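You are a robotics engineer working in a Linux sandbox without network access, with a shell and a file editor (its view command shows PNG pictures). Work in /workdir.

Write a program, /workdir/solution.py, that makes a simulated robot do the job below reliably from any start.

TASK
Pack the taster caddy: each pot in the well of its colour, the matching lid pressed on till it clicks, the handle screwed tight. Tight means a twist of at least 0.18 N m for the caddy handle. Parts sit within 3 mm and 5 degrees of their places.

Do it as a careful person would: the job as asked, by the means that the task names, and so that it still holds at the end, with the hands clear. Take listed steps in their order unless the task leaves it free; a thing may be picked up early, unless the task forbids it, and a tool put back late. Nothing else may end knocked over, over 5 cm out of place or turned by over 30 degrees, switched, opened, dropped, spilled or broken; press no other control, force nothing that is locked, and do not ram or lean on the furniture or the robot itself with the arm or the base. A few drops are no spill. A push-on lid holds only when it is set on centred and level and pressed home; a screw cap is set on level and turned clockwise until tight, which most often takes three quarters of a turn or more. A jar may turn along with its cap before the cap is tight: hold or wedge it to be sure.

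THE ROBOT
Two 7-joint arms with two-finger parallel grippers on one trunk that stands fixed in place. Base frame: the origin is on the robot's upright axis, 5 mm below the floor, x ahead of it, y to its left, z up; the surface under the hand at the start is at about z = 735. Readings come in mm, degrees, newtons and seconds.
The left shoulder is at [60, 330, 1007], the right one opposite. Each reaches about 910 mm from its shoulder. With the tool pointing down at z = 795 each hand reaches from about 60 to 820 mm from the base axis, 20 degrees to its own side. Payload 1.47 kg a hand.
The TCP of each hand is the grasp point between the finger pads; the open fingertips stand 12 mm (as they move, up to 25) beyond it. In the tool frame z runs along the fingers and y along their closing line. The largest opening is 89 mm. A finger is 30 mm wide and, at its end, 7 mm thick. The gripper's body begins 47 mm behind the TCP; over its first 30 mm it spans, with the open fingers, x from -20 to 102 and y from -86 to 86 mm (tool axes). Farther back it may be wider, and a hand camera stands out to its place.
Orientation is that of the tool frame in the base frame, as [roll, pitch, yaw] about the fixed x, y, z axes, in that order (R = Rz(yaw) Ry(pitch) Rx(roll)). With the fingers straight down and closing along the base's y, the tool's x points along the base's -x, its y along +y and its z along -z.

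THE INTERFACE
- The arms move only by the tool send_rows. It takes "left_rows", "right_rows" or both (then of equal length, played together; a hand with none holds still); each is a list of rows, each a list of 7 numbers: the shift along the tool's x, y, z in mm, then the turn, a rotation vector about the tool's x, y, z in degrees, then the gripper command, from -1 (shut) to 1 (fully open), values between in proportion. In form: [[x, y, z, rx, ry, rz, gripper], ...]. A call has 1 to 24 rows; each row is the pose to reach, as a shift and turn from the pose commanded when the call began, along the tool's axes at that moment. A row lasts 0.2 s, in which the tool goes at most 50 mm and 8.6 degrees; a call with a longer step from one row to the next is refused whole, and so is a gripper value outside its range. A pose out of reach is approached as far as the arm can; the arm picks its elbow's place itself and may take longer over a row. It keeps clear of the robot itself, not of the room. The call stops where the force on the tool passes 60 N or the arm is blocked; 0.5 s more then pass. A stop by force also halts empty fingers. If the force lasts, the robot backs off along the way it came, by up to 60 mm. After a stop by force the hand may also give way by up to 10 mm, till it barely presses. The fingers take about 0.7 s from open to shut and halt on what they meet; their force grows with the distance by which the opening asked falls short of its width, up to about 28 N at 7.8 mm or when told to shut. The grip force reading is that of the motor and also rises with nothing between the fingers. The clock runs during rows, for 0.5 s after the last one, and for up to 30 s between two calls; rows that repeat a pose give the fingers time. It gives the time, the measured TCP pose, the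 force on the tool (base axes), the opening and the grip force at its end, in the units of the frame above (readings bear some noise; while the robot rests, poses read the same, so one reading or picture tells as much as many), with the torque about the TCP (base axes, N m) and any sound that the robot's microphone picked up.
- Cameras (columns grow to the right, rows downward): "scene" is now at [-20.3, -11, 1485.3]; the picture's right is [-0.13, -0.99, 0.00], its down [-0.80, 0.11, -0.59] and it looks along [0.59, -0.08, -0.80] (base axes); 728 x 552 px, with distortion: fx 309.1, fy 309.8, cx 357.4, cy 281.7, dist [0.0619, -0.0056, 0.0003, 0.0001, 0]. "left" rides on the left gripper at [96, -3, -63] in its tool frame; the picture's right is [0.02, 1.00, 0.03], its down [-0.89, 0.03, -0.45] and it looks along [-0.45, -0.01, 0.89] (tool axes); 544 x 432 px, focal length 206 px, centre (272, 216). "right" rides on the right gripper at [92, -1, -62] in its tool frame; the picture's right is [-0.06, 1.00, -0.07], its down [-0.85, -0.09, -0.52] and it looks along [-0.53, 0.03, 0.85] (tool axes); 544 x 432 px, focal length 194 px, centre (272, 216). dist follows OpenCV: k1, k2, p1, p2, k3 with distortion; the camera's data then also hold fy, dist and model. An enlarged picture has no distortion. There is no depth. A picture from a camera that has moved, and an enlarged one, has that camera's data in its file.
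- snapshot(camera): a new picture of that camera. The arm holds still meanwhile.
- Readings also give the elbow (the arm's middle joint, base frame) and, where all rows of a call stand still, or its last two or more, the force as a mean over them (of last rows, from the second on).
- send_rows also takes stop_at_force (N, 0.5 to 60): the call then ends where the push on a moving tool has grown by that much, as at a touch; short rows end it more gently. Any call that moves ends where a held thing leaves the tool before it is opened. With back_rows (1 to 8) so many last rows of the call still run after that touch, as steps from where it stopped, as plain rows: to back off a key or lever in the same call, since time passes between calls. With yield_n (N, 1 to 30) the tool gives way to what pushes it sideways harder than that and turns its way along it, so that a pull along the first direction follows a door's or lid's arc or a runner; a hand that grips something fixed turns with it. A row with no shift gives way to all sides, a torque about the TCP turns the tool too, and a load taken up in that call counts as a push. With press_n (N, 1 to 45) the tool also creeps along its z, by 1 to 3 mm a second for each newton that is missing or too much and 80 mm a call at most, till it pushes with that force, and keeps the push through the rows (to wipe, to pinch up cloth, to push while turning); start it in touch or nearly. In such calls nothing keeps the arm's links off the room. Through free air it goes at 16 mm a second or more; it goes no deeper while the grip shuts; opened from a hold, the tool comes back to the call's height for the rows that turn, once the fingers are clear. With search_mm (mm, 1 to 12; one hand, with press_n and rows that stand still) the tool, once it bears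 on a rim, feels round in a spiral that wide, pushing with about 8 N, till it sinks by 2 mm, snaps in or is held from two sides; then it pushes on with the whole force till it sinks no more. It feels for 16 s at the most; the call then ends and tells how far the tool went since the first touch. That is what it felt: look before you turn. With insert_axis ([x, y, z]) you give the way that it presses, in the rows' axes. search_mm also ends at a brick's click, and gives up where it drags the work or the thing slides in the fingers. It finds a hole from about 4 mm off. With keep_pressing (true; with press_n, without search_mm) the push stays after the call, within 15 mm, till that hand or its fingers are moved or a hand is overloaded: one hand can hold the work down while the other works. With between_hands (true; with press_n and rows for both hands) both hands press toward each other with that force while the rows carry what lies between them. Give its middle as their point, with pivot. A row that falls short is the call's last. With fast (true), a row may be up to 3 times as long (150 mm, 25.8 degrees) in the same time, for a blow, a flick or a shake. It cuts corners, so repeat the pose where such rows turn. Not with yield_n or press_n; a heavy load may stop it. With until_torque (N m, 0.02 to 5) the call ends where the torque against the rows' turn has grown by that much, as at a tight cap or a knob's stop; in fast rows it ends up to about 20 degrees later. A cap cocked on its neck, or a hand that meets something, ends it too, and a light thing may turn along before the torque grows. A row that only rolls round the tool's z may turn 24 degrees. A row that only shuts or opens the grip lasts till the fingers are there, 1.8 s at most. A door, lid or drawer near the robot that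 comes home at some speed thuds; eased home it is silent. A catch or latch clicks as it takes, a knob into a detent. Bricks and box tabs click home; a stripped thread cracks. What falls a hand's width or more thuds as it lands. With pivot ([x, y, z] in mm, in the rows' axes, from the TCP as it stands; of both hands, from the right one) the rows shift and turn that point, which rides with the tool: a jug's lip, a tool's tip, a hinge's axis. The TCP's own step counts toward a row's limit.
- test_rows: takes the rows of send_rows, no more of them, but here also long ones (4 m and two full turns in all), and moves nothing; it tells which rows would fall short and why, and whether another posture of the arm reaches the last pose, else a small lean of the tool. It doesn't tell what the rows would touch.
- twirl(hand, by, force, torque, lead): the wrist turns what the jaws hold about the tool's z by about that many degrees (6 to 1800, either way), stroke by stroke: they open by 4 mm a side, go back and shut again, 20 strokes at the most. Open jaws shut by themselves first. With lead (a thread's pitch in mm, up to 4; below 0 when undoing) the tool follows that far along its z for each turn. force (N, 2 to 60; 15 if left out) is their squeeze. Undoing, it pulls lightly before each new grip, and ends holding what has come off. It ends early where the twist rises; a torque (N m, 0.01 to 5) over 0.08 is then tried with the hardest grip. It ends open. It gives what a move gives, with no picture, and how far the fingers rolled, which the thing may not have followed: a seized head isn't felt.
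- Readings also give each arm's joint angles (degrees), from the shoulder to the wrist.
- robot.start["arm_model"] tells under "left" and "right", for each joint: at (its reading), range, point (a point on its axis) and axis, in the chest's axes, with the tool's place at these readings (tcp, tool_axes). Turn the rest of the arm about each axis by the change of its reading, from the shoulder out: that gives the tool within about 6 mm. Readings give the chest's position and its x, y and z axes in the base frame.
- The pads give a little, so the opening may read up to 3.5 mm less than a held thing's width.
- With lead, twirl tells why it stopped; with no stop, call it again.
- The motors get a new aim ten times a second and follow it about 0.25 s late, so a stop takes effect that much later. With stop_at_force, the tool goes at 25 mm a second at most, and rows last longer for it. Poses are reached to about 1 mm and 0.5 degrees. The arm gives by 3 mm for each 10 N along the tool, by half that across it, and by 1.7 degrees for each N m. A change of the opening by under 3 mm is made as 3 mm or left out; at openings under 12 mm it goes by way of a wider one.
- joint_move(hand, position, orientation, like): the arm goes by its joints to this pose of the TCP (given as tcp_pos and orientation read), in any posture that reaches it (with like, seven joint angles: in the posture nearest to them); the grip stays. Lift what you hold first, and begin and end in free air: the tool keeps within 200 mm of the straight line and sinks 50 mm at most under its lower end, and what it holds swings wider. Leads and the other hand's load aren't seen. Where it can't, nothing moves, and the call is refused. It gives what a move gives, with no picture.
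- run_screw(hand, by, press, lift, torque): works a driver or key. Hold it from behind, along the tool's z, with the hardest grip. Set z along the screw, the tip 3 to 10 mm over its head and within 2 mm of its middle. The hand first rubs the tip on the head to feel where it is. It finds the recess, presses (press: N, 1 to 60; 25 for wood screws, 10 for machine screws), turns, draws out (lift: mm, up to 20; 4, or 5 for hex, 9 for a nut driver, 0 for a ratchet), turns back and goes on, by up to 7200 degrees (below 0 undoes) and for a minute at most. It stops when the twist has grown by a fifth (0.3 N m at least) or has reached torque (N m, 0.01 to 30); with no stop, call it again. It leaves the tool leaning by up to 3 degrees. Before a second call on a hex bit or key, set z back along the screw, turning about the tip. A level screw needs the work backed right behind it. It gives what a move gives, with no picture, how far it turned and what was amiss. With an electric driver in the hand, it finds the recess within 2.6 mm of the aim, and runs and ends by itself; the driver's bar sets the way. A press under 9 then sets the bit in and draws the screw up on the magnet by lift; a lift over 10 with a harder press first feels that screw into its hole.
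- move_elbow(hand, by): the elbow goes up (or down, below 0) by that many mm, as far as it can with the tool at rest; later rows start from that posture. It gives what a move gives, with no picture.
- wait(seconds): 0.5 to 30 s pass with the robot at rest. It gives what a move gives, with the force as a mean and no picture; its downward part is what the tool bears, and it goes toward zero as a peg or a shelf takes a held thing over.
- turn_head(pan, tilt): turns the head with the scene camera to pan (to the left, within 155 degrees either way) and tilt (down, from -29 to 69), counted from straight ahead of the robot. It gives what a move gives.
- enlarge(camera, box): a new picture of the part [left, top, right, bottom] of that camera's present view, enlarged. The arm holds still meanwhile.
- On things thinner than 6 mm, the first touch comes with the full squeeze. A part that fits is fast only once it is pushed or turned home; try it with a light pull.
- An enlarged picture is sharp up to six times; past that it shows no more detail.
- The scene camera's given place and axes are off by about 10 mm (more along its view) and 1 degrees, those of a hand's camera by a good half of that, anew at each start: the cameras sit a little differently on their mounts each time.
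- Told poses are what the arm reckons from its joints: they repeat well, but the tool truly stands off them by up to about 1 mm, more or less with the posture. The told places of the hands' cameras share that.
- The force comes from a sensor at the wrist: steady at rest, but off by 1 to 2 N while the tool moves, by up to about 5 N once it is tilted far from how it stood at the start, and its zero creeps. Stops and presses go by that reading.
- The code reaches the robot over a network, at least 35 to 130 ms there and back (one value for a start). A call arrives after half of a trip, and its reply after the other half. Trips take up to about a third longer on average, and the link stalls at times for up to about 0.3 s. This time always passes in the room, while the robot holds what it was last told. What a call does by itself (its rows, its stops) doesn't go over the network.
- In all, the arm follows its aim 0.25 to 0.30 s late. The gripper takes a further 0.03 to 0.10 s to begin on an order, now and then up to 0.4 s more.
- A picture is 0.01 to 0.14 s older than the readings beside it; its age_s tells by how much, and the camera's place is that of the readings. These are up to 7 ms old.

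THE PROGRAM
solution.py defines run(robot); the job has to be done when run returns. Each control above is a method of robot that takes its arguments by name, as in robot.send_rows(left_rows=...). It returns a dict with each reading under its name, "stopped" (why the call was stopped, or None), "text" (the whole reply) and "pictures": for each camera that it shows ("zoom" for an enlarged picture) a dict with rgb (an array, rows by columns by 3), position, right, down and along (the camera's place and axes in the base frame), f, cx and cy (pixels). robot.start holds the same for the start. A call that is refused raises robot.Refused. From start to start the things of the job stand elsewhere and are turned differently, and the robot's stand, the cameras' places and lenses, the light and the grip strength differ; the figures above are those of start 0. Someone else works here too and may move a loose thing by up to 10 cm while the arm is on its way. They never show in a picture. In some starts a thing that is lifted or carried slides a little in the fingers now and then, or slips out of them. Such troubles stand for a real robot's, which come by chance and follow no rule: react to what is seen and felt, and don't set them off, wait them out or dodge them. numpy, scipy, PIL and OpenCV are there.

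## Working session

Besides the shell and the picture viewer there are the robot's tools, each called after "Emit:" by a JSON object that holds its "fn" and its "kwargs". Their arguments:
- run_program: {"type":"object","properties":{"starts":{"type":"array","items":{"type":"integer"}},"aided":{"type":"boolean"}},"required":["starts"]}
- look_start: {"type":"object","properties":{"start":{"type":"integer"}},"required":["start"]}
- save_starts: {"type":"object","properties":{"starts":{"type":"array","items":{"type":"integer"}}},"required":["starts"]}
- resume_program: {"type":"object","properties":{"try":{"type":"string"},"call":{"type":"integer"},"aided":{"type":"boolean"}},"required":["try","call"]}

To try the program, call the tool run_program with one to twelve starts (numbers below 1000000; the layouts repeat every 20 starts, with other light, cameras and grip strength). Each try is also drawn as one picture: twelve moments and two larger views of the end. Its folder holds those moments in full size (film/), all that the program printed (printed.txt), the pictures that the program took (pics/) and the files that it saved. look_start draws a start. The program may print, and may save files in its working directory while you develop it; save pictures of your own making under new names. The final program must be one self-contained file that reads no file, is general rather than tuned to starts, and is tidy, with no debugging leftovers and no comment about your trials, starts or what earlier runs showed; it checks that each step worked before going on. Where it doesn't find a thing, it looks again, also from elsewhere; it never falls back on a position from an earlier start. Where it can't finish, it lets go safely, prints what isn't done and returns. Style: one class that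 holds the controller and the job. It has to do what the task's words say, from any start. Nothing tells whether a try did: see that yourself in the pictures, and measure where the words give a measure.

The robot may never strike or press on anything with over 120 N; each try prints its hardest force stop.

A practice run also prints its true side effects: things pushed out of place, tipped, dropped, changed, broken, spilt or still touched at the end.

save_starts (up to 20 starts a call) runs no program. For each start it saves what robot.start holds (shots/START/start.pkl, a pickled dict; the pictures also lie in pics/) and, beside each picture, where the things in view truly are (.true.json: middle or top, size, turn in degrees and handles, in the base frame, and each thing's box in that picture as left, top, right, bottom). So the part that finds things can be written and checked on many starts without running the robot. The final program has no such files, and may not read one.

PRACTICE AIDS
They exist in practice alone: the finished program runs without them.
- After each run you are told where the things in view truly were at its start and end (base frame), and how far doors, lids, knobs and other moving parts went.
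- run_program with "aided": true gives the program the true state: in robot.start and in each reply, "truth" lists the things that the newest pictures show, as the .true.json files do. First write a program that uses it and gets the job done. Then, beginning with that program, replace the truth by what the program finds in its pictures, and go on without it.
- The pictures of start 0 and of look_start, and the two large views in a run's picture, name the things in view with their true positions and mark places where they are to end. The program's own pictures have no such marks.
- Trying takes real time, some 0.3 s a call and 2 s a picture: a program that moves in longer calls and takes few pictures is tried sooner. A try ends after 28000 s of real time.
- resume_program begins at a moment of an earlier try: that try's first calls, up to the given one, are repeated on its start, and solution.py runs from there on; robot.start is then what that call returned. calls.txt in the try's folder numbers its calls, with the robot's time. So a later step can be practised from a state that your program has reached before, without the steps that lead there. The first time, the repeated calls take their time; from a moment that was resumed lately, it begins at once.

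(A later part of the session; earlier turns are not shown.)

Emit:
{"fn": "run_program", "kwargs": {"starts": [50003,51024,52045,53067,54088,55111,56132,57153,58175,59196]}}

```text
start 50003: the program ran to its end; ended at 929 s after 482 calls; force stops 0; side effects: none; picture: runs/061_start50003/film.png
truly, at the start (base frame, mm): taster caddy middle [607.0, 26.0, 746.0], turned -99.0 degrees; red cracker pot middle [435.0, -292.0, 762.0], turned 78.0 degrees; green cracker pot middle [750.0, 260.0, 762.0], turned 142.0 degrees; orange cracker pot middle [642.0, -234.0, 762.0], turned -151.0 degrees; cream cracker pot middle [560.0, 227.0, 762.0], turned 128.0 degrees; red pot lid middle [456.0, 137.0, 736.0], turned 158.0 degrees; green pot lid middle [549.0, -291.0, 739.0], turned 26.0 degrees; orange pot lid middle [456.0, -156.0, 739.0], turned 116.0 degrees; cream pot lid middle [585.0, 292.0, 739.0], turned -155.0 degrees; caddy handle middle [547.0, -230.0, 750.0], turned -156.0 degrees; caddy parts board middle [547.0, -206.0, 729.0], turned -96.0 degrees; caddy parts board middle [609.0, 237.0, 729.0], turned -100.0 degrees
truly, at the end (base frame, mm): taster caddy middle [606.0, 25.0, 746.0], turned -99.0 degrees; red cracker pot middle [662.0, 66.0, 764.0], turned 103.0 degrees; green cracker pot middle [646.0, -32.0, 764.0], turned 118.0 degrees; orange cracker pot middle [565.0, 82.0, 764.0], turned -131.0 degrees; cream cracker pot middle [549.0, -15.0, 764.0], turned 103.0 degrees; red pot lid middle [662.0, 66.0, 790.0], turned -179.0 degrees; green pot lid middle [646.0, -32.0, 790.0], turned 33.0 degrees; orange pot lid middle [565.0, 82.0, 790.0], turned 139.0 degrees; cream pot lid middle [549.0, -15.0, 790.0],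 turned 169.0 degrees; caddy handle middle [606.0, 25.0, 807.0], turned 112.0 degrees; brown mailer right front ear middle [336.0, -658.0, 727.0], turned to -0.0 degrees (shut 90.0, open 0.0); brown mailer right inner wall middle [343.0, -764.0, 727.0], turned to 0.0 degrees (shut 90.0, open 0.0); brown mailer right wall top middle [366.0, -745.0, 727.0], turned to 0.0 degrees (shut 90.0, open 0.0); brown mailer right outer wall middle [389.0, -726.0, 727.0], turned to 0.0 degrees (shut 90.0, open 0.0); brown mailer front wall middle [429.0, -579.0, 727.0], turned to 0.0 degrees (shut 90.0, open 0.0); brown mailer right back ear middle [447.0, -791.0, 727.0], turned to 0.0 degrees (shut 90.0, open 0.0)
truly, parts that move: brown mailer right front ear turns from 90 (shut) to 0 (open) degrees: -0 at the start, -0 to -0 on the way, -0 at the end; brown mailer right inner wall turns from 90 (shut) to 0 (open) degrees: 0 at the start, 0 to 0 on the way, 0 at the end; brown mailer right wall top turns from 90 (shut) to 0 (open) degrees: 0 at the start, 0 to 0 on the way, 0 at the end; brown mailer right outer wall turns from 90 (shut) to 0 (open) degrees: 0 at the start, 0 to 0 on the way, 0 at the end; brown mailer front wall turns from 90 (shut) to 0 (open) degrees: 0 at the start, 0 to 0 on the way, 0 at the end; brown mailer right back ear turns from 90 (shut) to 0 (open) degrees: 0 at the start, 0 to 0 on the way, 0 at the end; brown mailer left front ear turns from 90 (shut) to 0 (open) degrees: -0 at the start, -0 to -0 on the way, -0 at the end; brown mailer left inner wall turns from 90 (shut) to 0 (open) degrees: 0 at the start, 0 to 0 on the way, 0 at the end
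Looking again: the green lid slipped out of the fingers.
Looking again: the handle slipped out of the fingers.
The handle is tight at 0.48 N m.
The caddy is packed.

start 51024: the program ran to its end; ended at 846 s after 487 calls; force stops 0; side effects: none; picture: runs/061_start51024/film.png
truly, at the start (base frame, mm): taster caddy middle [618.0, -115.0, 748.0], turned -95.0 degrees; red cracker pot middle [704.0, 46.0, 764.0], turned 15.0 degrees; green cracker pot middle [516.0, -297.0, 764.0], turned -142.0 degrees; orange cracker pot middle [560.0, -388.0, 764.0], turned 128.0 degrees; cream cracker pot middle [770.0, 39.0, 764.0], turned 151.0 degrees; red pot lid middle [695.0, 133.0, 742.0], turned 94.0 degrees; green pot lid middle [566.0, 141.0, 742.0], turned -55.0 degrees; orange pot lid middle [607.0, -305.0, 742.0], turned -83.0 degrees; cream pot lid middle [455.0, -235.0, 742.0], turned -95.0 degrees; caddy handle middle [653.0, -264.0, 752.0], turned -56.0 degrees; caddy parts board middle [631.0, 108.0, 733.0], turned -89.0 degrees; caddy parts board middle [582.0, -318.0, 733.0], turned -95.0 degrees
truly, at the end (base frame, mm): taster caddy middle [618.0, -116.0, 748.0], turned -95.0 degrees; red cracker pot middle [668.0, -73.0, 766.0], turned 3.0 degrees; green cracker pot middle [660.0, -167.0, 766.0], turned -131.0 degrees; orange cracker pot middle [575.0, -66.0, 766.0], turned 164.0 degrees; cream cracker pot middle [567.0, -159.0, 766.0], turned 128.0 degrees; red pot lid middle [668.0, -73.0, 790.0], turned 57.0 degrees; green pot lid middle [660.0, -167.0, 790.0], turned -79.0 degrees; orange pot lid middle [575.0, -66.0, 790.0], turned -59.0 degrees; cream pot lid middle [567.0, -159.0, 790.0], turned -95.0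 degrees; caddy handle middle [618.0, -116.0, 806.0], turned 166.0 degrees; brown mailer left front ear middle [334.0, -750.0, 730.0], turned to -0.0 degrees (shut 90.0, open 0.0); brown mailer left inner wall middle [376.0, -652.0, 730.0], turned to 0.0 degrees (shut 90.0, open 0.0); brown mailer left wall top middle [391.0, -677.0, 730.0], turned to 0.0 degrees (shut 90.0, open 0.0); brown mailer left outer wall middle [407.0, -703.0, 730.0], turned to 0.0 degrees (shut 90.0, open 0.0); brown mailer front wall middle [397.0, -855.0, 730.0], turned to 0.0 degrees (shut 90.0, open 0.0); brown mailer left back ear middle [482.0, -660.0, 730.0], turned to 0.0 degrees (shut 90.0, open 0.0)
truly, parts that move: brown mailer left front ear turns from 90 (shut) to 0 (open) degrees: -0 at the start, -0 to -0 on the way, -0 at the end; brown mailer left inner wall turns from 90 (shut) to 0 (open) degrees: 0 at the start, 0 to 0 on the way, 0 at the end; brown mailer left wall top turns from 90 (shut) to 0 (open) degrees: 0 at the start, 0 to 0 on the way, 0 at the end; brown mailer left outer wall turns from 90 (shut) to 0 (open) degrees: 0 at the start, 0 to 0 on the way, 0 at the end; brown mailer front wall turns from 90 (shut) to 0 (open) degrees: 0 at the start, 0 to 0 on the way, 0 at the end; brown mailer left back ear turns from 90 (shut) to 0 (open) degrees: 0 at the start, 0 to 0 on the way, 0 at the end; brown mailer left lid wing turns from 90 (shut) to 0 (open) degrees: 0 at the start, 0 to 0 on the way, 0 at the end; brown mailer tuck flap turns from 90 (shut) to 0 (open) degrees: -0 at the start, -0 to -0 on the way, -0 at the end
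The handle is tight at 0.53 N m.
The caddy is packed.

start 52045: the program ran to its end; ended at 926 s after 488 calls; force stops 0; side effects: none; picture: runs/061_start52045/film.png
truly, at the start (base frame, mm): taster caddy middle [615.0, 39.0, 745.0], turned -90.0 degrees; red cracker pot middle [541.0, 378.0, 760.0], turned -155.0 degrees; green cracker pot middle [586.0, 208.0, 760.0], turned 21.0 degrees; orange cracker pot middle [660.0, -187.0, 760.0], turned -139.0 degrees; cream cracker pot middle [639.0, -304.0, 760.0], turned -75.0 degrees; red pot lid middle [363.0, 176.0, 737.0], turned 17.0 degrees; green pot lid middle [496.0, -250.0, 740.0], turned 152.0 degrees; orange pot lid middle [418.0, 288.0, 740.0], turned -22.0 degrees; cream pot lid middle [462.0, -144.0, 737.0], turned 123.0 degrees; caddy handle middle [552.0, -175.0, 749.0], turned 11.0 degrees; caddy parts board middle [498.0, 252.0, 731.0], turned -63.0 degrees; caddy parts board middle [605.0, -231.0, 731.0], turned -80.0 degrees; brown mailer left inner wall middle [527.0, -510.0, 728.0], turned to 0.0 degrees (shut 90.0, open 0.0)
truly, at the end (base frame, mm): taster caddy middle [613.0, 37.0, 745.0], turned -92.0 degrees; red cracker pot middle [658.0, 81.0, 762.0], turned 179.0 degrees; green cracker pot middle [655.0, -8.0, 762.0], turned 96.0 degrees; orange cracker pot middle [569.0, 82.0, 762.0], turned -116.0 degrees; cream cracker pot middle [567.0, -5.0, 762.0], turned -51.0 degrees; red pot lid middle [658.0, 81.0, 785.0], turned 64.0 degrees; green pot lid middle [655.0, -8.0, 785.0], turned 175.0 degrees; orange pot lid middle [569.0, 82.0, 785.0], turned -48.0 degrees; cream pot lid middle [567.0, -5.0, 785.0], turned 134.0 degrees; caddy handle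 middle [613.0, 37.0, 800.0], turned -57.0 degrees; brown mailer left front ear middle [500.0, -613.0, 728.0], turned to -0.0 degrees (shut 90.0, open 0.0); brown mailer front wall middle [578.0, -707.0, 728.0], turned to 0.0 degrees (shut 90.0, open 0.0); brown mailer left inner wall middle [527.0, -510.0, 728.0], turned to 0.0 degrees (shut 90.0, open 0.0)
truly, parts that move: brown mailer left inner wall turns from 90 (shut) to 0 (open) degrees: 0 at the start, 0 to 0 on the way, 0 at the end; brown mailer left front ear turns from 90 (shut) to 0 (open) degrees: -0 at the start, -0 to -0 on the way, -0 at the end; brown mailer front wall turns from 90 (shut) to 0 (open) degrees: 0 at the start, 0 to 0 on the way, 0 at the end; brown mailer left lid wing turns from 90 (shut) to 0 (open) degrees: 0 at the start, 0 to 0 on the way, 0 at the end; brown mailer left back ear turns from 90 (shut) to 0 (open) degrees: 0 at the start, 0 to 0 on the way, 0 at the end; brown mailer left wall top turns from 90 (shut) to 0 (open) degrees: 0 at the start, 0 to 0 on the way, 0 at the end; brown mailer left outer wall turns from 90 (shut) to 0 (open) degrees: 0 at the start, 0 to 0 on the way, 0 at the end; brown mailer tuck flap turns from 90 (shut) to 0 (open) degrees: -0 at the start, -0 to -0 on the way, -0 at the end
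Looking again: the green pot slipped out of the fingers.
Looking again: the green pot isn't where it was seen.
The handle is tight at 0.73 N m.
The caddy is packed.

start 53067: the program ran to its end; ended at 971 s after 521 calls; force stops 0; side effects: none; picture: runs/061_start53067/film.png
truly, at the start (base frame, mm): taster caddy middle [668.0, -205.0, 744.0], turned -19.0 degrees; red cracker pot middle [678.0, -14.0, 760.0], turned 65.0 degrees; green cracker pot middle [644.0, -459.0, 760.0], turned -45.0 degrees; orange cracker pot middle [799.0, 39.0, 760.0], turned 103.0 degrees; cream cracker pot middle [513.0, -526.0, 760.0], turned 100.0 degrees; red pot lid middle [498.0, -416.0, 737.0], turned -154.0 degrees; green pot lid middle [456.0, -287.0, 729.0], turned 43.0 degrees; orange pot lid middle [590.0, 86.0, 737.0], turned -112.0 degrees; cream pot lid middle [426.0, -437.0, 737.0], turned 175.0 degrees; caddy handle middle [562.0, -326.0, 744.0], turned 139.0 degrees; caddy parts board middle [548.0, -445.0, 727.0], turned -91.0 degrees; brown mailer left lid wing middle [463.0, -640.0, 724.0], turned to 0.0 degrees (shut 90.0, open 0.0); caddy parts board middle [662.0, 74.0, 727.0], turned -85.0 degrees; brown mailer left back ear middle [391.0, -696.0, 724.0], turned to 0.0 degrees (shut 90.0, open 0.0); brown mailer tuck flap middle [596.0, -652.0, 724.0], turned to -0.0 degrees (shut 90.0, open 0.0); brown mailer lid middle [541.0, -713.0, 724.0], turned to -0.0 degrees (shut 90.0, open 0.0)
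truly, at the end (base frame, mm): taster caddy middle [666.0, -205.0, 744.0], turned -19.0 degrees; red cracker pot middle [634.0, -140.0, 763.0], turned 52.0 degrees; green cracker pot middle [730.0, -174.0, 763.0], turned -21.0 degrees; orange cracker pot middle [600.0, -236.0, 763.0], turned 79.0 degrees; cream cracker pot middle [697.0, -269.0, 763.0], turned 123.0 degrees; red pot lid middle [634.0, -140.0, 790.0], turned -130.0 degrees; green pot lid middle [730.0, -174.0, 790.0], turned 54.0 degrees; orange pot lid middle [600.0, -236.0, 790.0], turned -136.0 degrees; cream pot lid middle [697.0, -269.0, 790.0], turned -158.0 degrees; caddy handle middle [666.0, -205.0, 807.0], turned -105.0 degrees; brown mailer left inner wall middle [287.0, -718.0, 724.0], turned to 0.0 degrees (shut 90.0, open 0.0); brown mailer left wall top middle [309.0, -738.0, 724.0], turned to 0.0 degrees (shut 90.0, open 0.0); brown mailer left outer wall middle [331.0, -758.0, 724.0], turned to 0.0 degrees (shut 90.0, open 0.0); brown mailer left front ear middle [274.0, -824.0, 724.0], turned to -0.0 degrees (shut 90.0, open 0.0); brown mailer left back ear middle [391.0, -696.0, 724.0], turned to 0.0 degrees (shut 90.0, open 0.0); brown mailer left lid wing middle [463.0, -640.0, 724.0], turned to 0.0 degrees (shut 90.0, open 0.0)
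truly, parts that move: brown mailer left lid wing turns from 90 (shut) to 0 (open) degrees: 0 at the start, 0 to 0 on the way, 0 at the end; brown mailer left back ear turns from 90 (shut) to 0 (open) degrees: 0 at the start, 0 to 0 on the way, 0 at the end; brown mailer tuck flap turns from 90 (shut) to 0 (open) degrees: -0 at the start, -0 to -0 on the way, -0 at the end; brown mailer lid turns from 90 (shut) to 0 (open) degrees: -0 at the start, -0 to -0 on the way, -0 at the end; brown mailer left inner wall turns from 90 (shut) to 0 (open) degrees: 0 at the start, 0 to 0 on the way, 0 at the end; brown mailer left wall top turns from 90 (shut) to 0 (open) degrees: 0 at the start, 0 to 0 on the way, 0 at the end; brown mailer left outer wall turns from 90 (shut) to 0 (open) degrees: 0 at the start, 0 to 0 on the way, 0 at the end; brown mailer left front ear turns from 90 (shut) to 0 (open) degrees: -0 at the start, -0 to -0 on the way, -0 at the end
Looking again: the fingers didn't close on the orange lid.
Looking again: the orange lid isn't where it was seen.
Looking again: the cream lid slipped out of the fingers.
The handle is tight at 0.40 N m.
The caddy is packed.

start 54088: the program ran to its end; ended at 831 s after 467 calls; force stops 0; side effects: none; picture: runs/061_start54088/film.png
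truly, at the start (base frame, mm): taster caddy middle [578.0, 65.0, 741.0], turned 107.0 degrees; red cracker pot middle [534.0, -259.0, 758.0], turned -79.0 degrees; green cracker pot middle [511.0, 315.0, 758.0], turned -173.0 degrees; orange cracker pot middle [421.0, -258.0, 758.0], turned 142.0 degrees; cream cracker pot middle [364.0, 373.0, 758.0], turned 110.0 degrees; red pot lid middle [590.0, -182.0, 735.0], turned -61.0 degrees; green pot lid middle [452.0, -156.0, 735.0], turned -159.0 degrees; orange pot lid middle [645.0, 243.0, 727.0], turned 52.0 degrees; cream pot lid middle [327.0, 299.0, 735.0], turned -154.0 degrees; caddy handle middle [413.0, -99.0, 742.0], turned 174.0 degrees; caddy parts board middle [473.0, 328.0, 725.0], turned -99.0 degrees; caddy parts board middle [536.0, -192.0, 725.0], turned -88.0 degrees
truly, at the end (base frame, mm): taster caddy middle [574.0, 69.0, 741.0], turned 106.0 degrees; red cracker pot middle [541.0, 8.0, 760.0], turned -58.0 degrees; green cracker pot middle [513.0, 101.0, 760.0], turned 163.0 degrees; orange cracker pot middle [635.0, 35.0, 760.0], turned 177.0 degrees; cream cracker pot middle [607.0, 130.0, 760.0], turned 85.0 degrees; red pot lid middle [541.0, 8.0, 785.0], turned -38.0 degrees; green pot lid middle [513.0, 101.0, 785.0], turned -136.0 degrees; orange pot lid middle [635.0, 35.0, 785.0], turned 27.0 degrees; cream pot lid middle [607.0, 130.0, 785.0], turned -167.0 degrees; caddy handle middle [574.0, 69.0, 802.0], turned -123.0 degrees; brown mailer front wall middle [446.0, -648.0, 722.0], turned to 0.0 degrees (shut 90.0, open 0.0); brown mailer left front ear middle [412.0, -530.0, 722.0], turned to -0.0 degrees (shut 90.0, open 0.0); brown mailer right front ear middle [481.0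, -765.0, 722.0], turned to -0.0 degrees (shut 90.0, open 0.0); brown mailer middle [530.0, -623.0, 722.0], turned -74.0 degrees; brown mailer left outer wall middle [495.0, -503.0, 722.0], turned to 0.0 degrees (shut 90.0, open 0.0); brown mailer right outer wall middle [566.0, -743.0, 722.0], turned to 0.0 degrees (shut 90.0, open 0.0)
truly, parts that move: brown mailer front wall turns from 90 (shut) to 0 (open) degrees: 0 at the start, 0 to 0 on the way, 0 at the end; brown mailer left front ear turns from 90 (shut) to 0 (open) degrees: -0 at the start, -0 to -0 on the way, -0 at the end; brown mailer right front ear turns from 90 (shut) to 0 (open) degrees: -0 at the start, -0 to -0 on the way, -0 at the end; brown mailer left outer wall turns from 90 (shut) to 0 (open) degrees: 0 at the start, 0 to 0 on the way, 0 at the end; brown mailer right outer wall turns from 90 (shut) to 0 (open) degrees: 0 at the start, 0 to 0 on the way, 0 at the end; brown mailer left inner wall turns from 90 (shut) to 0 (open) degrees: 0 at the start, 0 to 0 on the way, 0 at the end; brown mailer left wall top turns from 90 (shut) to 0 (open) degrees: 0 at the start, 0 to 0 on the way, 0 at the end; brown mailer left back ear turns from 90 (shut) to 0 (open) degrees: 0 at the start, 0 to 0 on the way, 0 at the end
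The handle is tight at 0.53 N m.
The caddy is packed.

start 55111: the program ran to its end; ended at 854 s after 460 calls; force stops 0; side effects: none; picture: runs/061_start55111/film.png
truly, at the start (base frame, mm): taster caddy middle [445.0, -55.0, 747.0], turned -82.0 degrees; red cracker pot middle [644.0, -296.0, 763.0], turned -133.0 degrees; green cracker pot middle [568.0, 156.0, 763.0], turned -151.0 degrees; orange cracker pot middle [516.0, -316.0, 763.0], turned 129.0 degrees; cream cracker pot middle [498.0, 269.0, 763.0], turned -28.0 degrees; red pot lid middle [351.0, 152.0, 740.0], turned -129.0 degrees; green pot lid middle [426.0, -376.0, 740.0], turned 86.0 degrees; orange pot lid middle [479.0, -215.0, 740.0], turned 32.0 degrees; cream pot lid middle [478.0, 113.0, 740.0], turned 1.0 degrees; caddy handle middle [425.0, -254.0, 751.0], turned 91.0 degrees; caddy parts board middle [506.0, -270.0, 730.0], turned -73.0 degrees; caddy parts board middle [459.0, 179.0, 730.0], turned -87.0 degrees; caddy leaflet middle [769.0, -5.0, 858.0], turned -85.0 degrees; brown mailer left front ear middle [558.0, -536.0, 727.0], turned to -0.0 degrees (shut 90.0, open 0.0); brown mailer left inner wall middle [665.0, -533.0, 727.0], turned to 0.0 degrees (shut 90.0, open 0.0); brown mailer left wall top middle [648.0, -557.0, 727.0], turned to 0.0 degrees (shut 90.0, open 0.0)
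truly, at the end (base frame, mm): taster caddy middle [441.0, -57.0, 747.0], turned -83.0 degrees; red cracker pot middle [485.0, 0.0, 765.0], turned -97.0 degrees; green cracker pot middle [497.0, -101.0, 765.0], turned -177.0 degrees; orange cracker pot middle [386.0, -13.0, 765.0], turned 176.0 degrees; cream cracker pot middle [398.0, -113.0, 765.0], turned -72.0 degrees; red pot lid middle [485.0, 0.0, 791.0], turned -141.0 degrees; green pot lid middle [497.0, -101.0, 791.0], turned 121.0 degrees; orange pot lid middle [386.0, -13.0, 791.0], turned 37.0 degrees; cream pot lid middle [398.0, -113.0, 791.0], turned -12.0 degrees; caddy handle middle [441.0, -57.0, 808.0], turned 140.0 degrees; brown mailer right front ear middle [421.0, -738.0, 727.0], turned to -0.0 degrees (shut 90.0, open 0.0); brown mailer front wall middle [489.0, -636.0, 727.0], turned to 0.0 degrees (shut 90.0, open 0.0); brown mailer right inner wall middle [458.0, -838.0, 727.0], turned to 0.0 degrees (shut 90.0, open 0.0); brown mailer right wall top middle [474.0, -814.0, 727.0], turned to 0.0 degrees (shut 90.0, open 0.0); brown mailer right outer wall middle [491.0, -789.0, 727.0], turned to 0.0 degrees (shut 90.0, open 0.0); brown mailer middle [561.0, -686.0, 727.0], turned -124.0 degrees
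truly, parts that move: brown mailer left front ear turns from 90 (shut) to 0 (open) degrees: -0 at the start, -0 to -0 on the way, -0 at the end; brown mailer left inner wall turns from 90 (shut) to 0 (open) degrees: 0 at the start, 0 to 0 on the way, 0 at the end; brown mailer left wall top turns from 90 (shut) to 0 (open) degrees: 0 at the start, 0 to 0 on the way, 0 at the end; brown mailer left outer wall turns from 90 (shut) to 0 (open) degrees: 0 at the start, 0 to 0 on the way, 0 at the end; brown mailer right front ear turns from 90 (shut) to 0 (open) degrees: -0 at the start, -0 to -0 on the way, -0 at the end; brown mailer front wall turns from 90 (shut) to 0 (open) degrees: 0 at the start, 0 to 0 on the way, 0 at the end; brown mailer right inner wall turns from 90 (shut) to 0 (open) degrees: 0 at the start, 0 to 0 on the way, 0 at the end; brown mailer right wall top turns from 90 (shut) to 0 (open) degrees: 0 at the start, 0 to 0 on the way, 0 at the end
The handle is tight at 0.38 N m.
The caddy is packed.

start 56132: the program ran to its end; ended at 917 s after 488 calls; force stops 0; side effects: none; picture: runs/061_start56132/film.png
truly, at the start (base frame, mm): taster caddy middle [642.0, -111.0, 740.0], turned -84.0 degrees; red cracker pot middle [684.0, -368.0, 755.0], turned -64.0 degrees; green cracker pot middle [729.0, 173.0, 747.0], turned -19.0 degrees; orange cracker pot middle [451.0, -317.0, 755.0], turned 162.0 degrees; cream cracker pot middle [668.0, 10.0, 747.0], turned 93.0 degrees; red pot lid middle [602.0, 164.0, 735.0], turned 155.0 degrees; green pot lid middle [504.0, -309.0, 735.0], turned -168.0 degrees; orange pot lid middle [454.0, -419.0, 735.0], turned -142.0 degrees; cream pot lid middle [467.0, 17.0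, 735.0], turned 65.0 degrees; caddy handle middle [685.0, -268.0, 740.0], turned -25.0 degrees; caddy parts board middle [565.0, -346.0, 725.0], turned -87.0 degrees; caddy parts board middle [561.0, 106.0, 725.0], turned -76.0 degrees; caddy leaflet middle [889.0, -229.0, 854.0], turned -102.0 degrees
truly, at the end (base frame, mm): taster caddy middle [644.0, -110.0, 740.0], turned -86.0 degrees; red cracker pot middle [686.0, -61.0, 757.0], turned -41.0 degrees; green cracker pot middle [693.0, -151.0, 757.0], turned -81.0 degrees; orange cracker pot middle [596.0, -68.0, 757.0], turned -177.0 degrees; cream cracker pot middle [602.0, -159.0, 757.0], turned 79.0 degrees; red pot lid middle [686.0, -61.0, 780.0], turned 143.0 degrees; green pot lid middle [693.0, -151.0, 780.0], turned -157.0 degrees; orange pot lid middle [596.0, -68.0, 780.0], turned -109.0 degrees; cream pot lid middle [602.0, -159.0, 780.0], turned 39.0 degrees; caddy handle middle [644.0, -110.0, 796.0], turned -12.0 degrees; brown mailer front wall middle [388.0, -841.0, 722.0], turned to 0.0 degrees (shut 90.0, open 0.0); brown mailer left front ear middle [458.0, -741.0, 722.0], turned to -0.0 degrees (shut 90.0, open 0.0); brown mailer right front ear middle [319.0, -942.0, 722.0], turned to -0.0 degrees (shut 90.0, open 0.0); brown mailer middle [460.0, -891.0, 722.0], turned -125.0 degrees; brown mailer left outer wall middle [531.0, -788.0, 722.0], turned to 0.0 degrees (shut 90.0, open 0.0); brown mailer left wall top middle [548.0, -764.0, 722.0], turned to 0.0 degrees (shut 90.0, open 0.0)
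truly, parts that move: brown mailer front wall turns from 90 (shut) to 0 (open) degrees: 0 at the start, 0 to 0 on the way, 0 at the end; brown mailer left front ear turns from 90 (shut) to 0 (open) degrees: -0 at the start, -0 to -0 on the way, -0 at the end; brown mailer left outer wall turns from 90 (shut) to 0 (open) degrees: 0 at the start, 0 to 0 on the way, 0 at the end; brown mailer left wall top turns from 90 (shut) to 0 (open) degrees: 0 at the start, 0 to 0 on the way, 0 at the end; brown mailer left inner wall turns from 90 (shut) to 0 (open) degrees: 0 at the start, 0 to 0 on the way, 0 at the end; brown mailer right front ear turns from 90 (shut) to 0 (open) degrees: -0 at the start, -0 to -0 on the way, -0 at the end
Looking again: the fingers met something on their way to the red lid.
Looking again: the red lid isn't where it was seen.
The handle is tight at 0.59 N m.
The caddy is packed.

start 57153: the program ran to its end; ended at 844 s after 460 calls; force stops 0; side effects: none; picture: runs/061_start57153/film.png
truly, at the start (base frame, mm): taster caddy middle [407.0, 28.0, 740.0], turned -96.0 degrees; red cracker pot middle [501.0, 309.0, 755.0], turned -144.0 degrees; green cracker pot middle [338.0, -216.0, 755.0], turned 101.0 degrees; orange cracker pot middle [527.0, -307.0, 755.0], turned 38.0 degrees; cream cracker pot middle [576.0, 123.0, 748.0], turned 173.0 degrees; red pot lid middle [376.0, 279.0, 734.0], turned -37.0 degrees; green pot lid middle [594.0, 244.0, 734.0], turned 83.0 degrees; orange pot lid middle [531.0, -175.0, 734.0], turned 158.0 degrees; cream pot lid middle [302.0, -336.0, 734.0], turned 144.0 degrees; caddy handle middle [421.0, -281.0, 744.0], turned 103.0 degrees; caddy parts board middle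 [465.0, 252.0, 724.0], turned -84.0 degrees; caddy parts board middle [415.0, -246.0, 724.0], turned -89.0 degrees; caddy leaflet middle [787.0, 105.0, 853.0], turned -83.0 degrees; brown mailer left lid wing middle [411.0, -535.0, 722.0], turned to 0.0 degrees (shut 90.0, open 0.0)
truly, at the end (base frame, mm): taster caddy middle [405.0, 25.0, 740.0], turned -96.0 degrees; red cracker pot middle [457.0, 67.0, 758.0], turned -180.0 degrees; green cracker pot middle [446.0, -27.0, 758.0], turned 125.0 degrees; orange cracker pot middle [363.0, 77.0, 758.0], turned 86.0 degrees; cream cracker pot middle [353.0, -17.0, 758.0], turned 148.0 degrees; red pot lid middle [457.0, 67.0, 782.0], turned -47.0 degrees; green pot lid middle [446.0, -27.0, 782.0], turned 47.0 degrees; orange pot lid middle [363.0, 77.0, 782.0], turned 171.0 degrees; cream pot lid middle [353.0, -17.0, 782.0], turned -167.0 degrees; caddy handle middle [405.0, 25.0, 798.0], turned 83.0 degrees; brown mailer left front ear middle [216.0, -712.0, 722.0], turned to -0.0 degrees (shut 90.0, open 0.0); brown mailer left outer wall middle [274.0, -648.0, 722.0], turned to 0.0 degrees (shut 90.0, open 0.0); brown mailer left wall top middle [253.0, -627.0, 722.0], turned to 0.0 degrees (shut 90.0, open 0.0); brown mailer left inner wall middle [232.0, -606.0, 722.0], turned to 0.0 degrees (shut 90.0, open 0.0); brown mailer front wall middle [302.0, -798.0, 722.0], turned to 0.0 degrees (shut 90.0, open 0.0); brown mailer middle [363.0, -735.0, 722.0], turned -44.0 degrees
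truly, parts that move: brown mailer left lid wing turns from 90 (shut) to 0 (open) degrees: 0 at the start, 0 to 0 on the way, 0 at the end; brown mailer left front ear turns from 90 (shut) to 0 (open) degrees: -0 at the start, -0 to -0 on the way, -0 at the end; brown mailer left outer wall turns from 90 (shut) to 0 (open) degrees: 0 at the start, 0 to 0 on the way, 0 at the end; brown mailer left wall top turns from 90 (shut) to 0 (open) degrees: 0 at the start, 0 to 0 on the way, 0 at the end; brown mailer left inner wall turns from 90 (shut) to 0 (open) degrees: 0 at the start, 0 to 0 on the way, 0 at the end; brown mailer front wall turns from 90 (shut) to 0 (open) degrees: 0 at the start, 0 to 0 on the way, 0 at the end; brown mailer tuck flap turns from 90 (shut) to 0 (open) degrees: -0 at the start, -0 to -0 on the way, -0 at the end; brown mailer lid turns from 90 (shut) to 0 (open) degrees: -0 at the start, -0 to -0 on the way, -0 at the end
Looking again: the cream pot isn't where it was seen.
The handle is tight at 0.37 N m.
The caddy is packed.

start 58175: the program ran to its end; ended at 795 s after 469 calls; force stops 0; side effects: none; picture: runs/061_start58175/film.png
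truly, at the start (base frame, mm): taster caddy middle [606.0, -30.0, 741.0], turned 13.0 degrees; red cracker pot middle [549.0, -283.0, 756.0], turned -141.0 degrees; green cracker pot middle [737.0, 183.0, 749.0], turned -172.0 degrees; orange cracker pot middle [578.0, -388.0, 756.0], turned -36.0 degrees; cream cracker pot middle [456.0, 84.0, 754.0], turned 56.0 degrees; red pot lid middle [448.0, -177.0, 736.0], turned 99.0 degrees; green pot lid middle [493.0, 273.0, 736.0], turned 122.0 degrees; orange pot lid middle [630.0, 304.0, 736.0], turned -123.0 degrees; cream pot lid middle [620.0, -331.0, 736.0], turned 162.0 degrees; caddy handle middle [454.0, -333.0, 745.0], turned 129.0 degrees; caddy parts board middle [513.0, -269.0, 726.0], turned -113.0 degrees; caddy parts board middle [560.0, 213.0, 726.0], turned -85.0 degrees; caddy leaflet middle [884.0, -119.0, 855.0], turned -111.0 degrees
truly, at the end (base frame, mm): taster caddy middle [603.0, -31.0, 741.0], turned 10.0 degrees; red cracker pot middle [550.0, 6.0, 758.0], turned -120.0 degrees; green cracker pot middle [639.0, 23.0, 758.0], turned 173.0 degrees; orange cracker pot middle [566.0, -83.0, 758.0], turned -2.0 degrees; cream cracker pot middle [656.0, -66.0, 758.0], turned 54.0 degrees; red pot lid middle [550.0, 6.0, 782.0], turned 120.0 degrees; green pot lid middle [639.0, 23.0, 783.0], turned 95.0 degrees; orange pot lid middle [566.0, -83.0, 782.0], turned -161.0 degrees; cream pot lid middle [656.0, -66.0, 782.0], turned -176.0 degrees; caddy handle middle [603.0, -31.0, 797.0], turned 123.0 degrees; brown mailer right front ear middle [244.0, -747.0, 724.0], turned to -0.0 degrees (shut 90.0, open 0.0); brown mailer front wall middle [341.0, -672.0, 724.0], turned to 0.0 degrees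 (shut 90.0, open 0.0); brown mailer right outer wall middle [295.0, -817.0, 724.0], turned to 0.0 degrees (shut 90.0, open 0.0); brown mailer right wall top middle [271.0, -836.0, 724.0], turned to 0.0 degrees (shut 90.0, open 0.0); brown mailer middle [394.0, -741.0, 724.0], turned -142.0 degrees; brown mailer right inner wall middle [248.0, -853.0, 724.0], turned to 0.0 degrees (shut 90.0, open 0.0)
truly, parts that move: brown mailer right front ear turns from 90 (shut) to 0 (open) degrees: -0 at the start, -0 to -0 on the way, -0 at the end; brown mailer front wall turns from 90 (shut) to 0 (open) degrees: 0 at the start, 0 to 0 on the way, 0 at the end; brown mailer right outer wall turns from 90 (shut) to 0 (open) degrees: 0 at the start, 0 to 0 on the way, 0 at the end; brown mailer right wall top turns from 90 (shut) to 0 (open) degrees: 0 at the start, 0 to 0 on the way, 0 at the end; brown mailer right inner wall turns from 90 (shut) to 0 (open) degrees: 0 at the start, 0 to 0 on the way, 0 at the end; brown mailer left front ear turns from 90 (shut) to 0 (open) degrees: -0 at the start, -0 to -0 on the way, -0 at the end; brown mailer right back ear turns from 90 (shut) to 0 (open) degrees: 0 at the start, 0 to 0 on the way, 0 at the end; brown mailer left inner wall turns from 90 (shut) to 0 (open) degrees: 0 at the start, 0 to 0 on the way, 0 at the end
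The handle is tight at 0.56 N m.
The caddy is packed.

start 59196: the program ran to its end; ended at 793 s after 463 calls; force stops 0; side effects: none; picture: runs/061_start59196/film.png
truly, at the start (base frame, mm): taster caddy middle [596.0, -257.0, 760.0], turned -107.0 degrees; red cracker pot middle [656.0, -116.0, 776.0], turned 100.0 degrees; green cracker pot middle [750.0, 23.0, 776.0], turned -46.0 degrees; orange cracker pot middle [343.0, -481.0, 776.0], turned -173.0 degrees; cream cracker pot middle [542.0, -550.0, 776.0], turned -53.0 degrees; red pot lid middle [489.0, 75.0, 752.0], turned 120.0 degrees; green pot lid middle [460.0, -546.0, 752.0], turned -134.0 degrees; orange pot lid middle [759.0, -65.0, 749.0], turned 153.0 degrees; cream pot lid middle [435.0, -363.0, 752.0], turned 145.0 degrees; caddy handle middle [628.0, -426.0, 760.0], turned 112.0 degrees; caddy parts board middle [500.0, -470.0, 742.0], turned -116.0 degrees; caddy parts board middle [598.0, -8.0, 742.0], turned -117.0 degrees
truly, at the end (base frame, mm): taster caddy middle [596.0, -257.0, 760.0], turned -107.0 degrees; red cracker pot middle [659.0, -223.0, 779.0], turned 88.0 degrees; green cracker pot middle [630.0, -322.0, 779.0], turned -106.0 degrees; orange cracker pot middle [561.0, -193.0, 779.0], turned -124.0 degrees; cream cracker pot middle [531.0, -291.0, 779.0], turned -29.0 degrees; red pot lid middle [659.0, -223.0, 806.0], turned 84.0 degrees; green pot lid middle [630.0, -322.0, 806.0], turned -109.0 degrees; orange pot lid middle [561.0, -193.0, 806.0], turned -158.0 degrees; cream pot lid middle [531.0, -291.0, 806.0], turned 157.0 degrees; caddy handle middle [596.0, -257.0, 824.0], turned -73.0 degrees; brown mailer front wall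 middle [361.0, -874.0, 740.0], turned to 0.0 degrees (shut 90.0, open 0.0); brown mailer right front ear middle [247.0, -918.0, 740.0], turned to -0.0 degrees (shut 90.0, open 0.0); brown mailer left front ear middle [476.0, -833.0, 740.0], turned to -0.0 degrees (shut 90.0, open 0.0); brown mailer middle [392.0, -957.0, 740.0], turned -160.0 degrees; brown mailer right outer wall middle [275.0, -1000.0, 740.0], turned to 0.0 degrees (shut 90.0, open 0.0); brown mailer right wall top middle [247.0, -1011.0, 740.0], turned to 0.0 degrees (shut 90.0, open 0.0)
truly, parts that move: brown mailer front wall turns from 90 (shut) to 0 (open) degrees: 0 at the start, 0 to 0 on the way, 0 at the end; brown mailer left front ear turns from 90 (shut) to 0 (open) degrees: -0 at the start, -0 to -0 on the way, -0 at the end; brown mailer left outer wall turns from 90 (shut) to 0 (open) degrees: 0 at the start, 0 to 0 on the way, 0 at the end; brown mailer left inner wall turns from 90 (shut) to 0 (open) degrees: 0 at the start, 0 to 0 on the way, 0 at the end; brown mailer left wall top turns from 90 (shut) to 0 (open) degrees: 0 at the start, 0 to 0 on the way, 0 at the end; brown mailer right front ear turns from 90 (shut) to 0 (open) degrees: -0 at the start, -0 to -0 on the way, -0 at the end; brown mailer right outer wall turns from 90 (shut) to 0 (open) degrees: 0 at the start, 0 to 0 on the way, 0 at the end; brown mailer right wall top turns from 90 (shut) to 0 (open) degrees: 0 at the start, 0 to 0 on the way, 0 at the end
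The handle is tight at 0.45 N m.
The caddy is packed.
```

```bash
cd /workdir; cmp solution.py runs/061_start59196/solution.py && cmp solution.py runs/059_start40017/solution.py && echo "same file as in the 20 tries"; grep -n -i "open(\|truth\|pickle\|imwrite\|debug" solution.py; cat runs/059_*/printed.txt runs/061_*/printed.txt | grep -v "tight at" | sort | uniq -c; grep -l slipped runs/059_*/printed.txt runs/061_*/printed.txt | wc -l; grep -ho "at 0\.[0-9]*" runs/059_*/printed.txt runs/061_*/printed.txt | sort | sed -n '1p;$p'; python3 - <<'E'
import cv2,glob,numpy as np
T=[]
for d in sorted(glob.glob('runs/061_*')):
    im=cv2.imread(sorted(glob.glob(d+'/film/11_*.png'))[0]); h,w=im.shape[:2]
    c=cv2.resize(im[int(h*.3):int(h*.68),int(w*.28):int(w*.66)],(300,227),interpolation=cv2.INTER_CUBIC)
    cv2.putText(c,d[-5:],(3,15),0,.5,(255,255,255)); T.append(c)
cv2.imwrite('tmp/ends061.png',np.vstack([np.hstack(T[:5]),np.hstack(T[5:])]))
E
```

```text
same file as in the 20 tries
      1 Looking again: the caddy isn't in the same place in all views.
      1 Looking again: the cream lid isn't where it was seen.
      1 Looking again: the cream lid slipped out of the fingers.
      1 Looking again: the cream pot isn't where it was seen.
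      1 Looking again: the cream pot slipped out of the fingers.
      1 Looking again: the fingers didn't close on the cream lid.
      1 Looking again: the fingers didn't close on the orange lid.
      1 Looking again: the fingers met something on their way to the red lid.
      1 Looking again: the green lid slipped out of the fingers.
      1 Looking again: the green pot isn't where it was seen.
      1 Looking again: the green pot slipped out of the fingers.
      3 Looking again: the handle slipped out of the fingers.
      1 Looking again: the orange lid isn't where it was seen.
      1 Looking again: the red lid isn't where it was seen.
     20 The caddy is packed.
5
at 0.34
at 0.73
```

View /workdir/tmp/ends061.png

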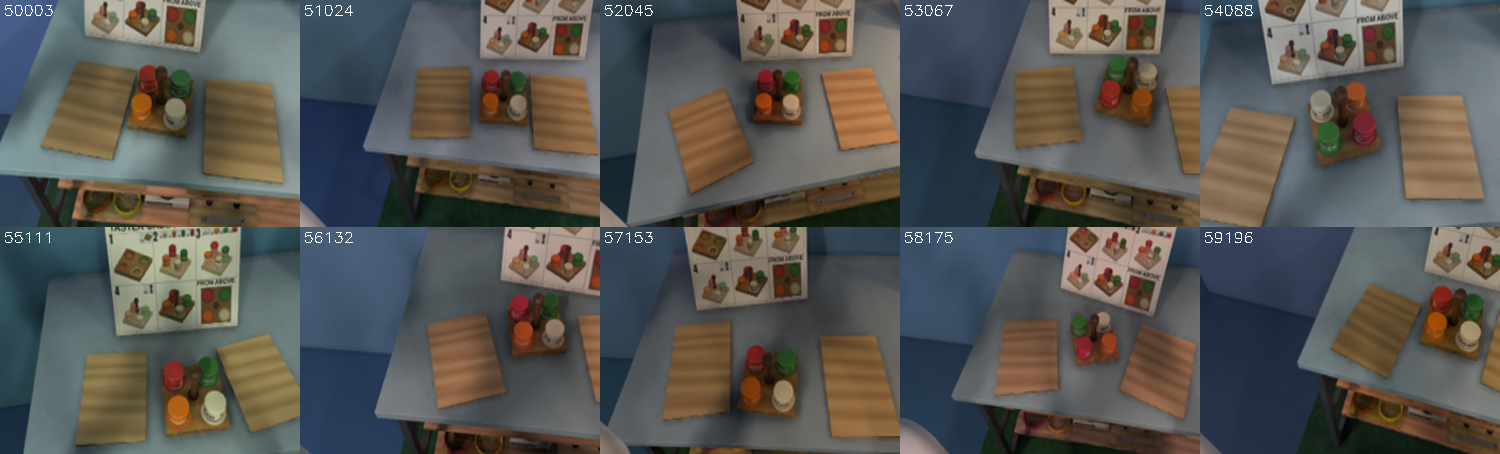

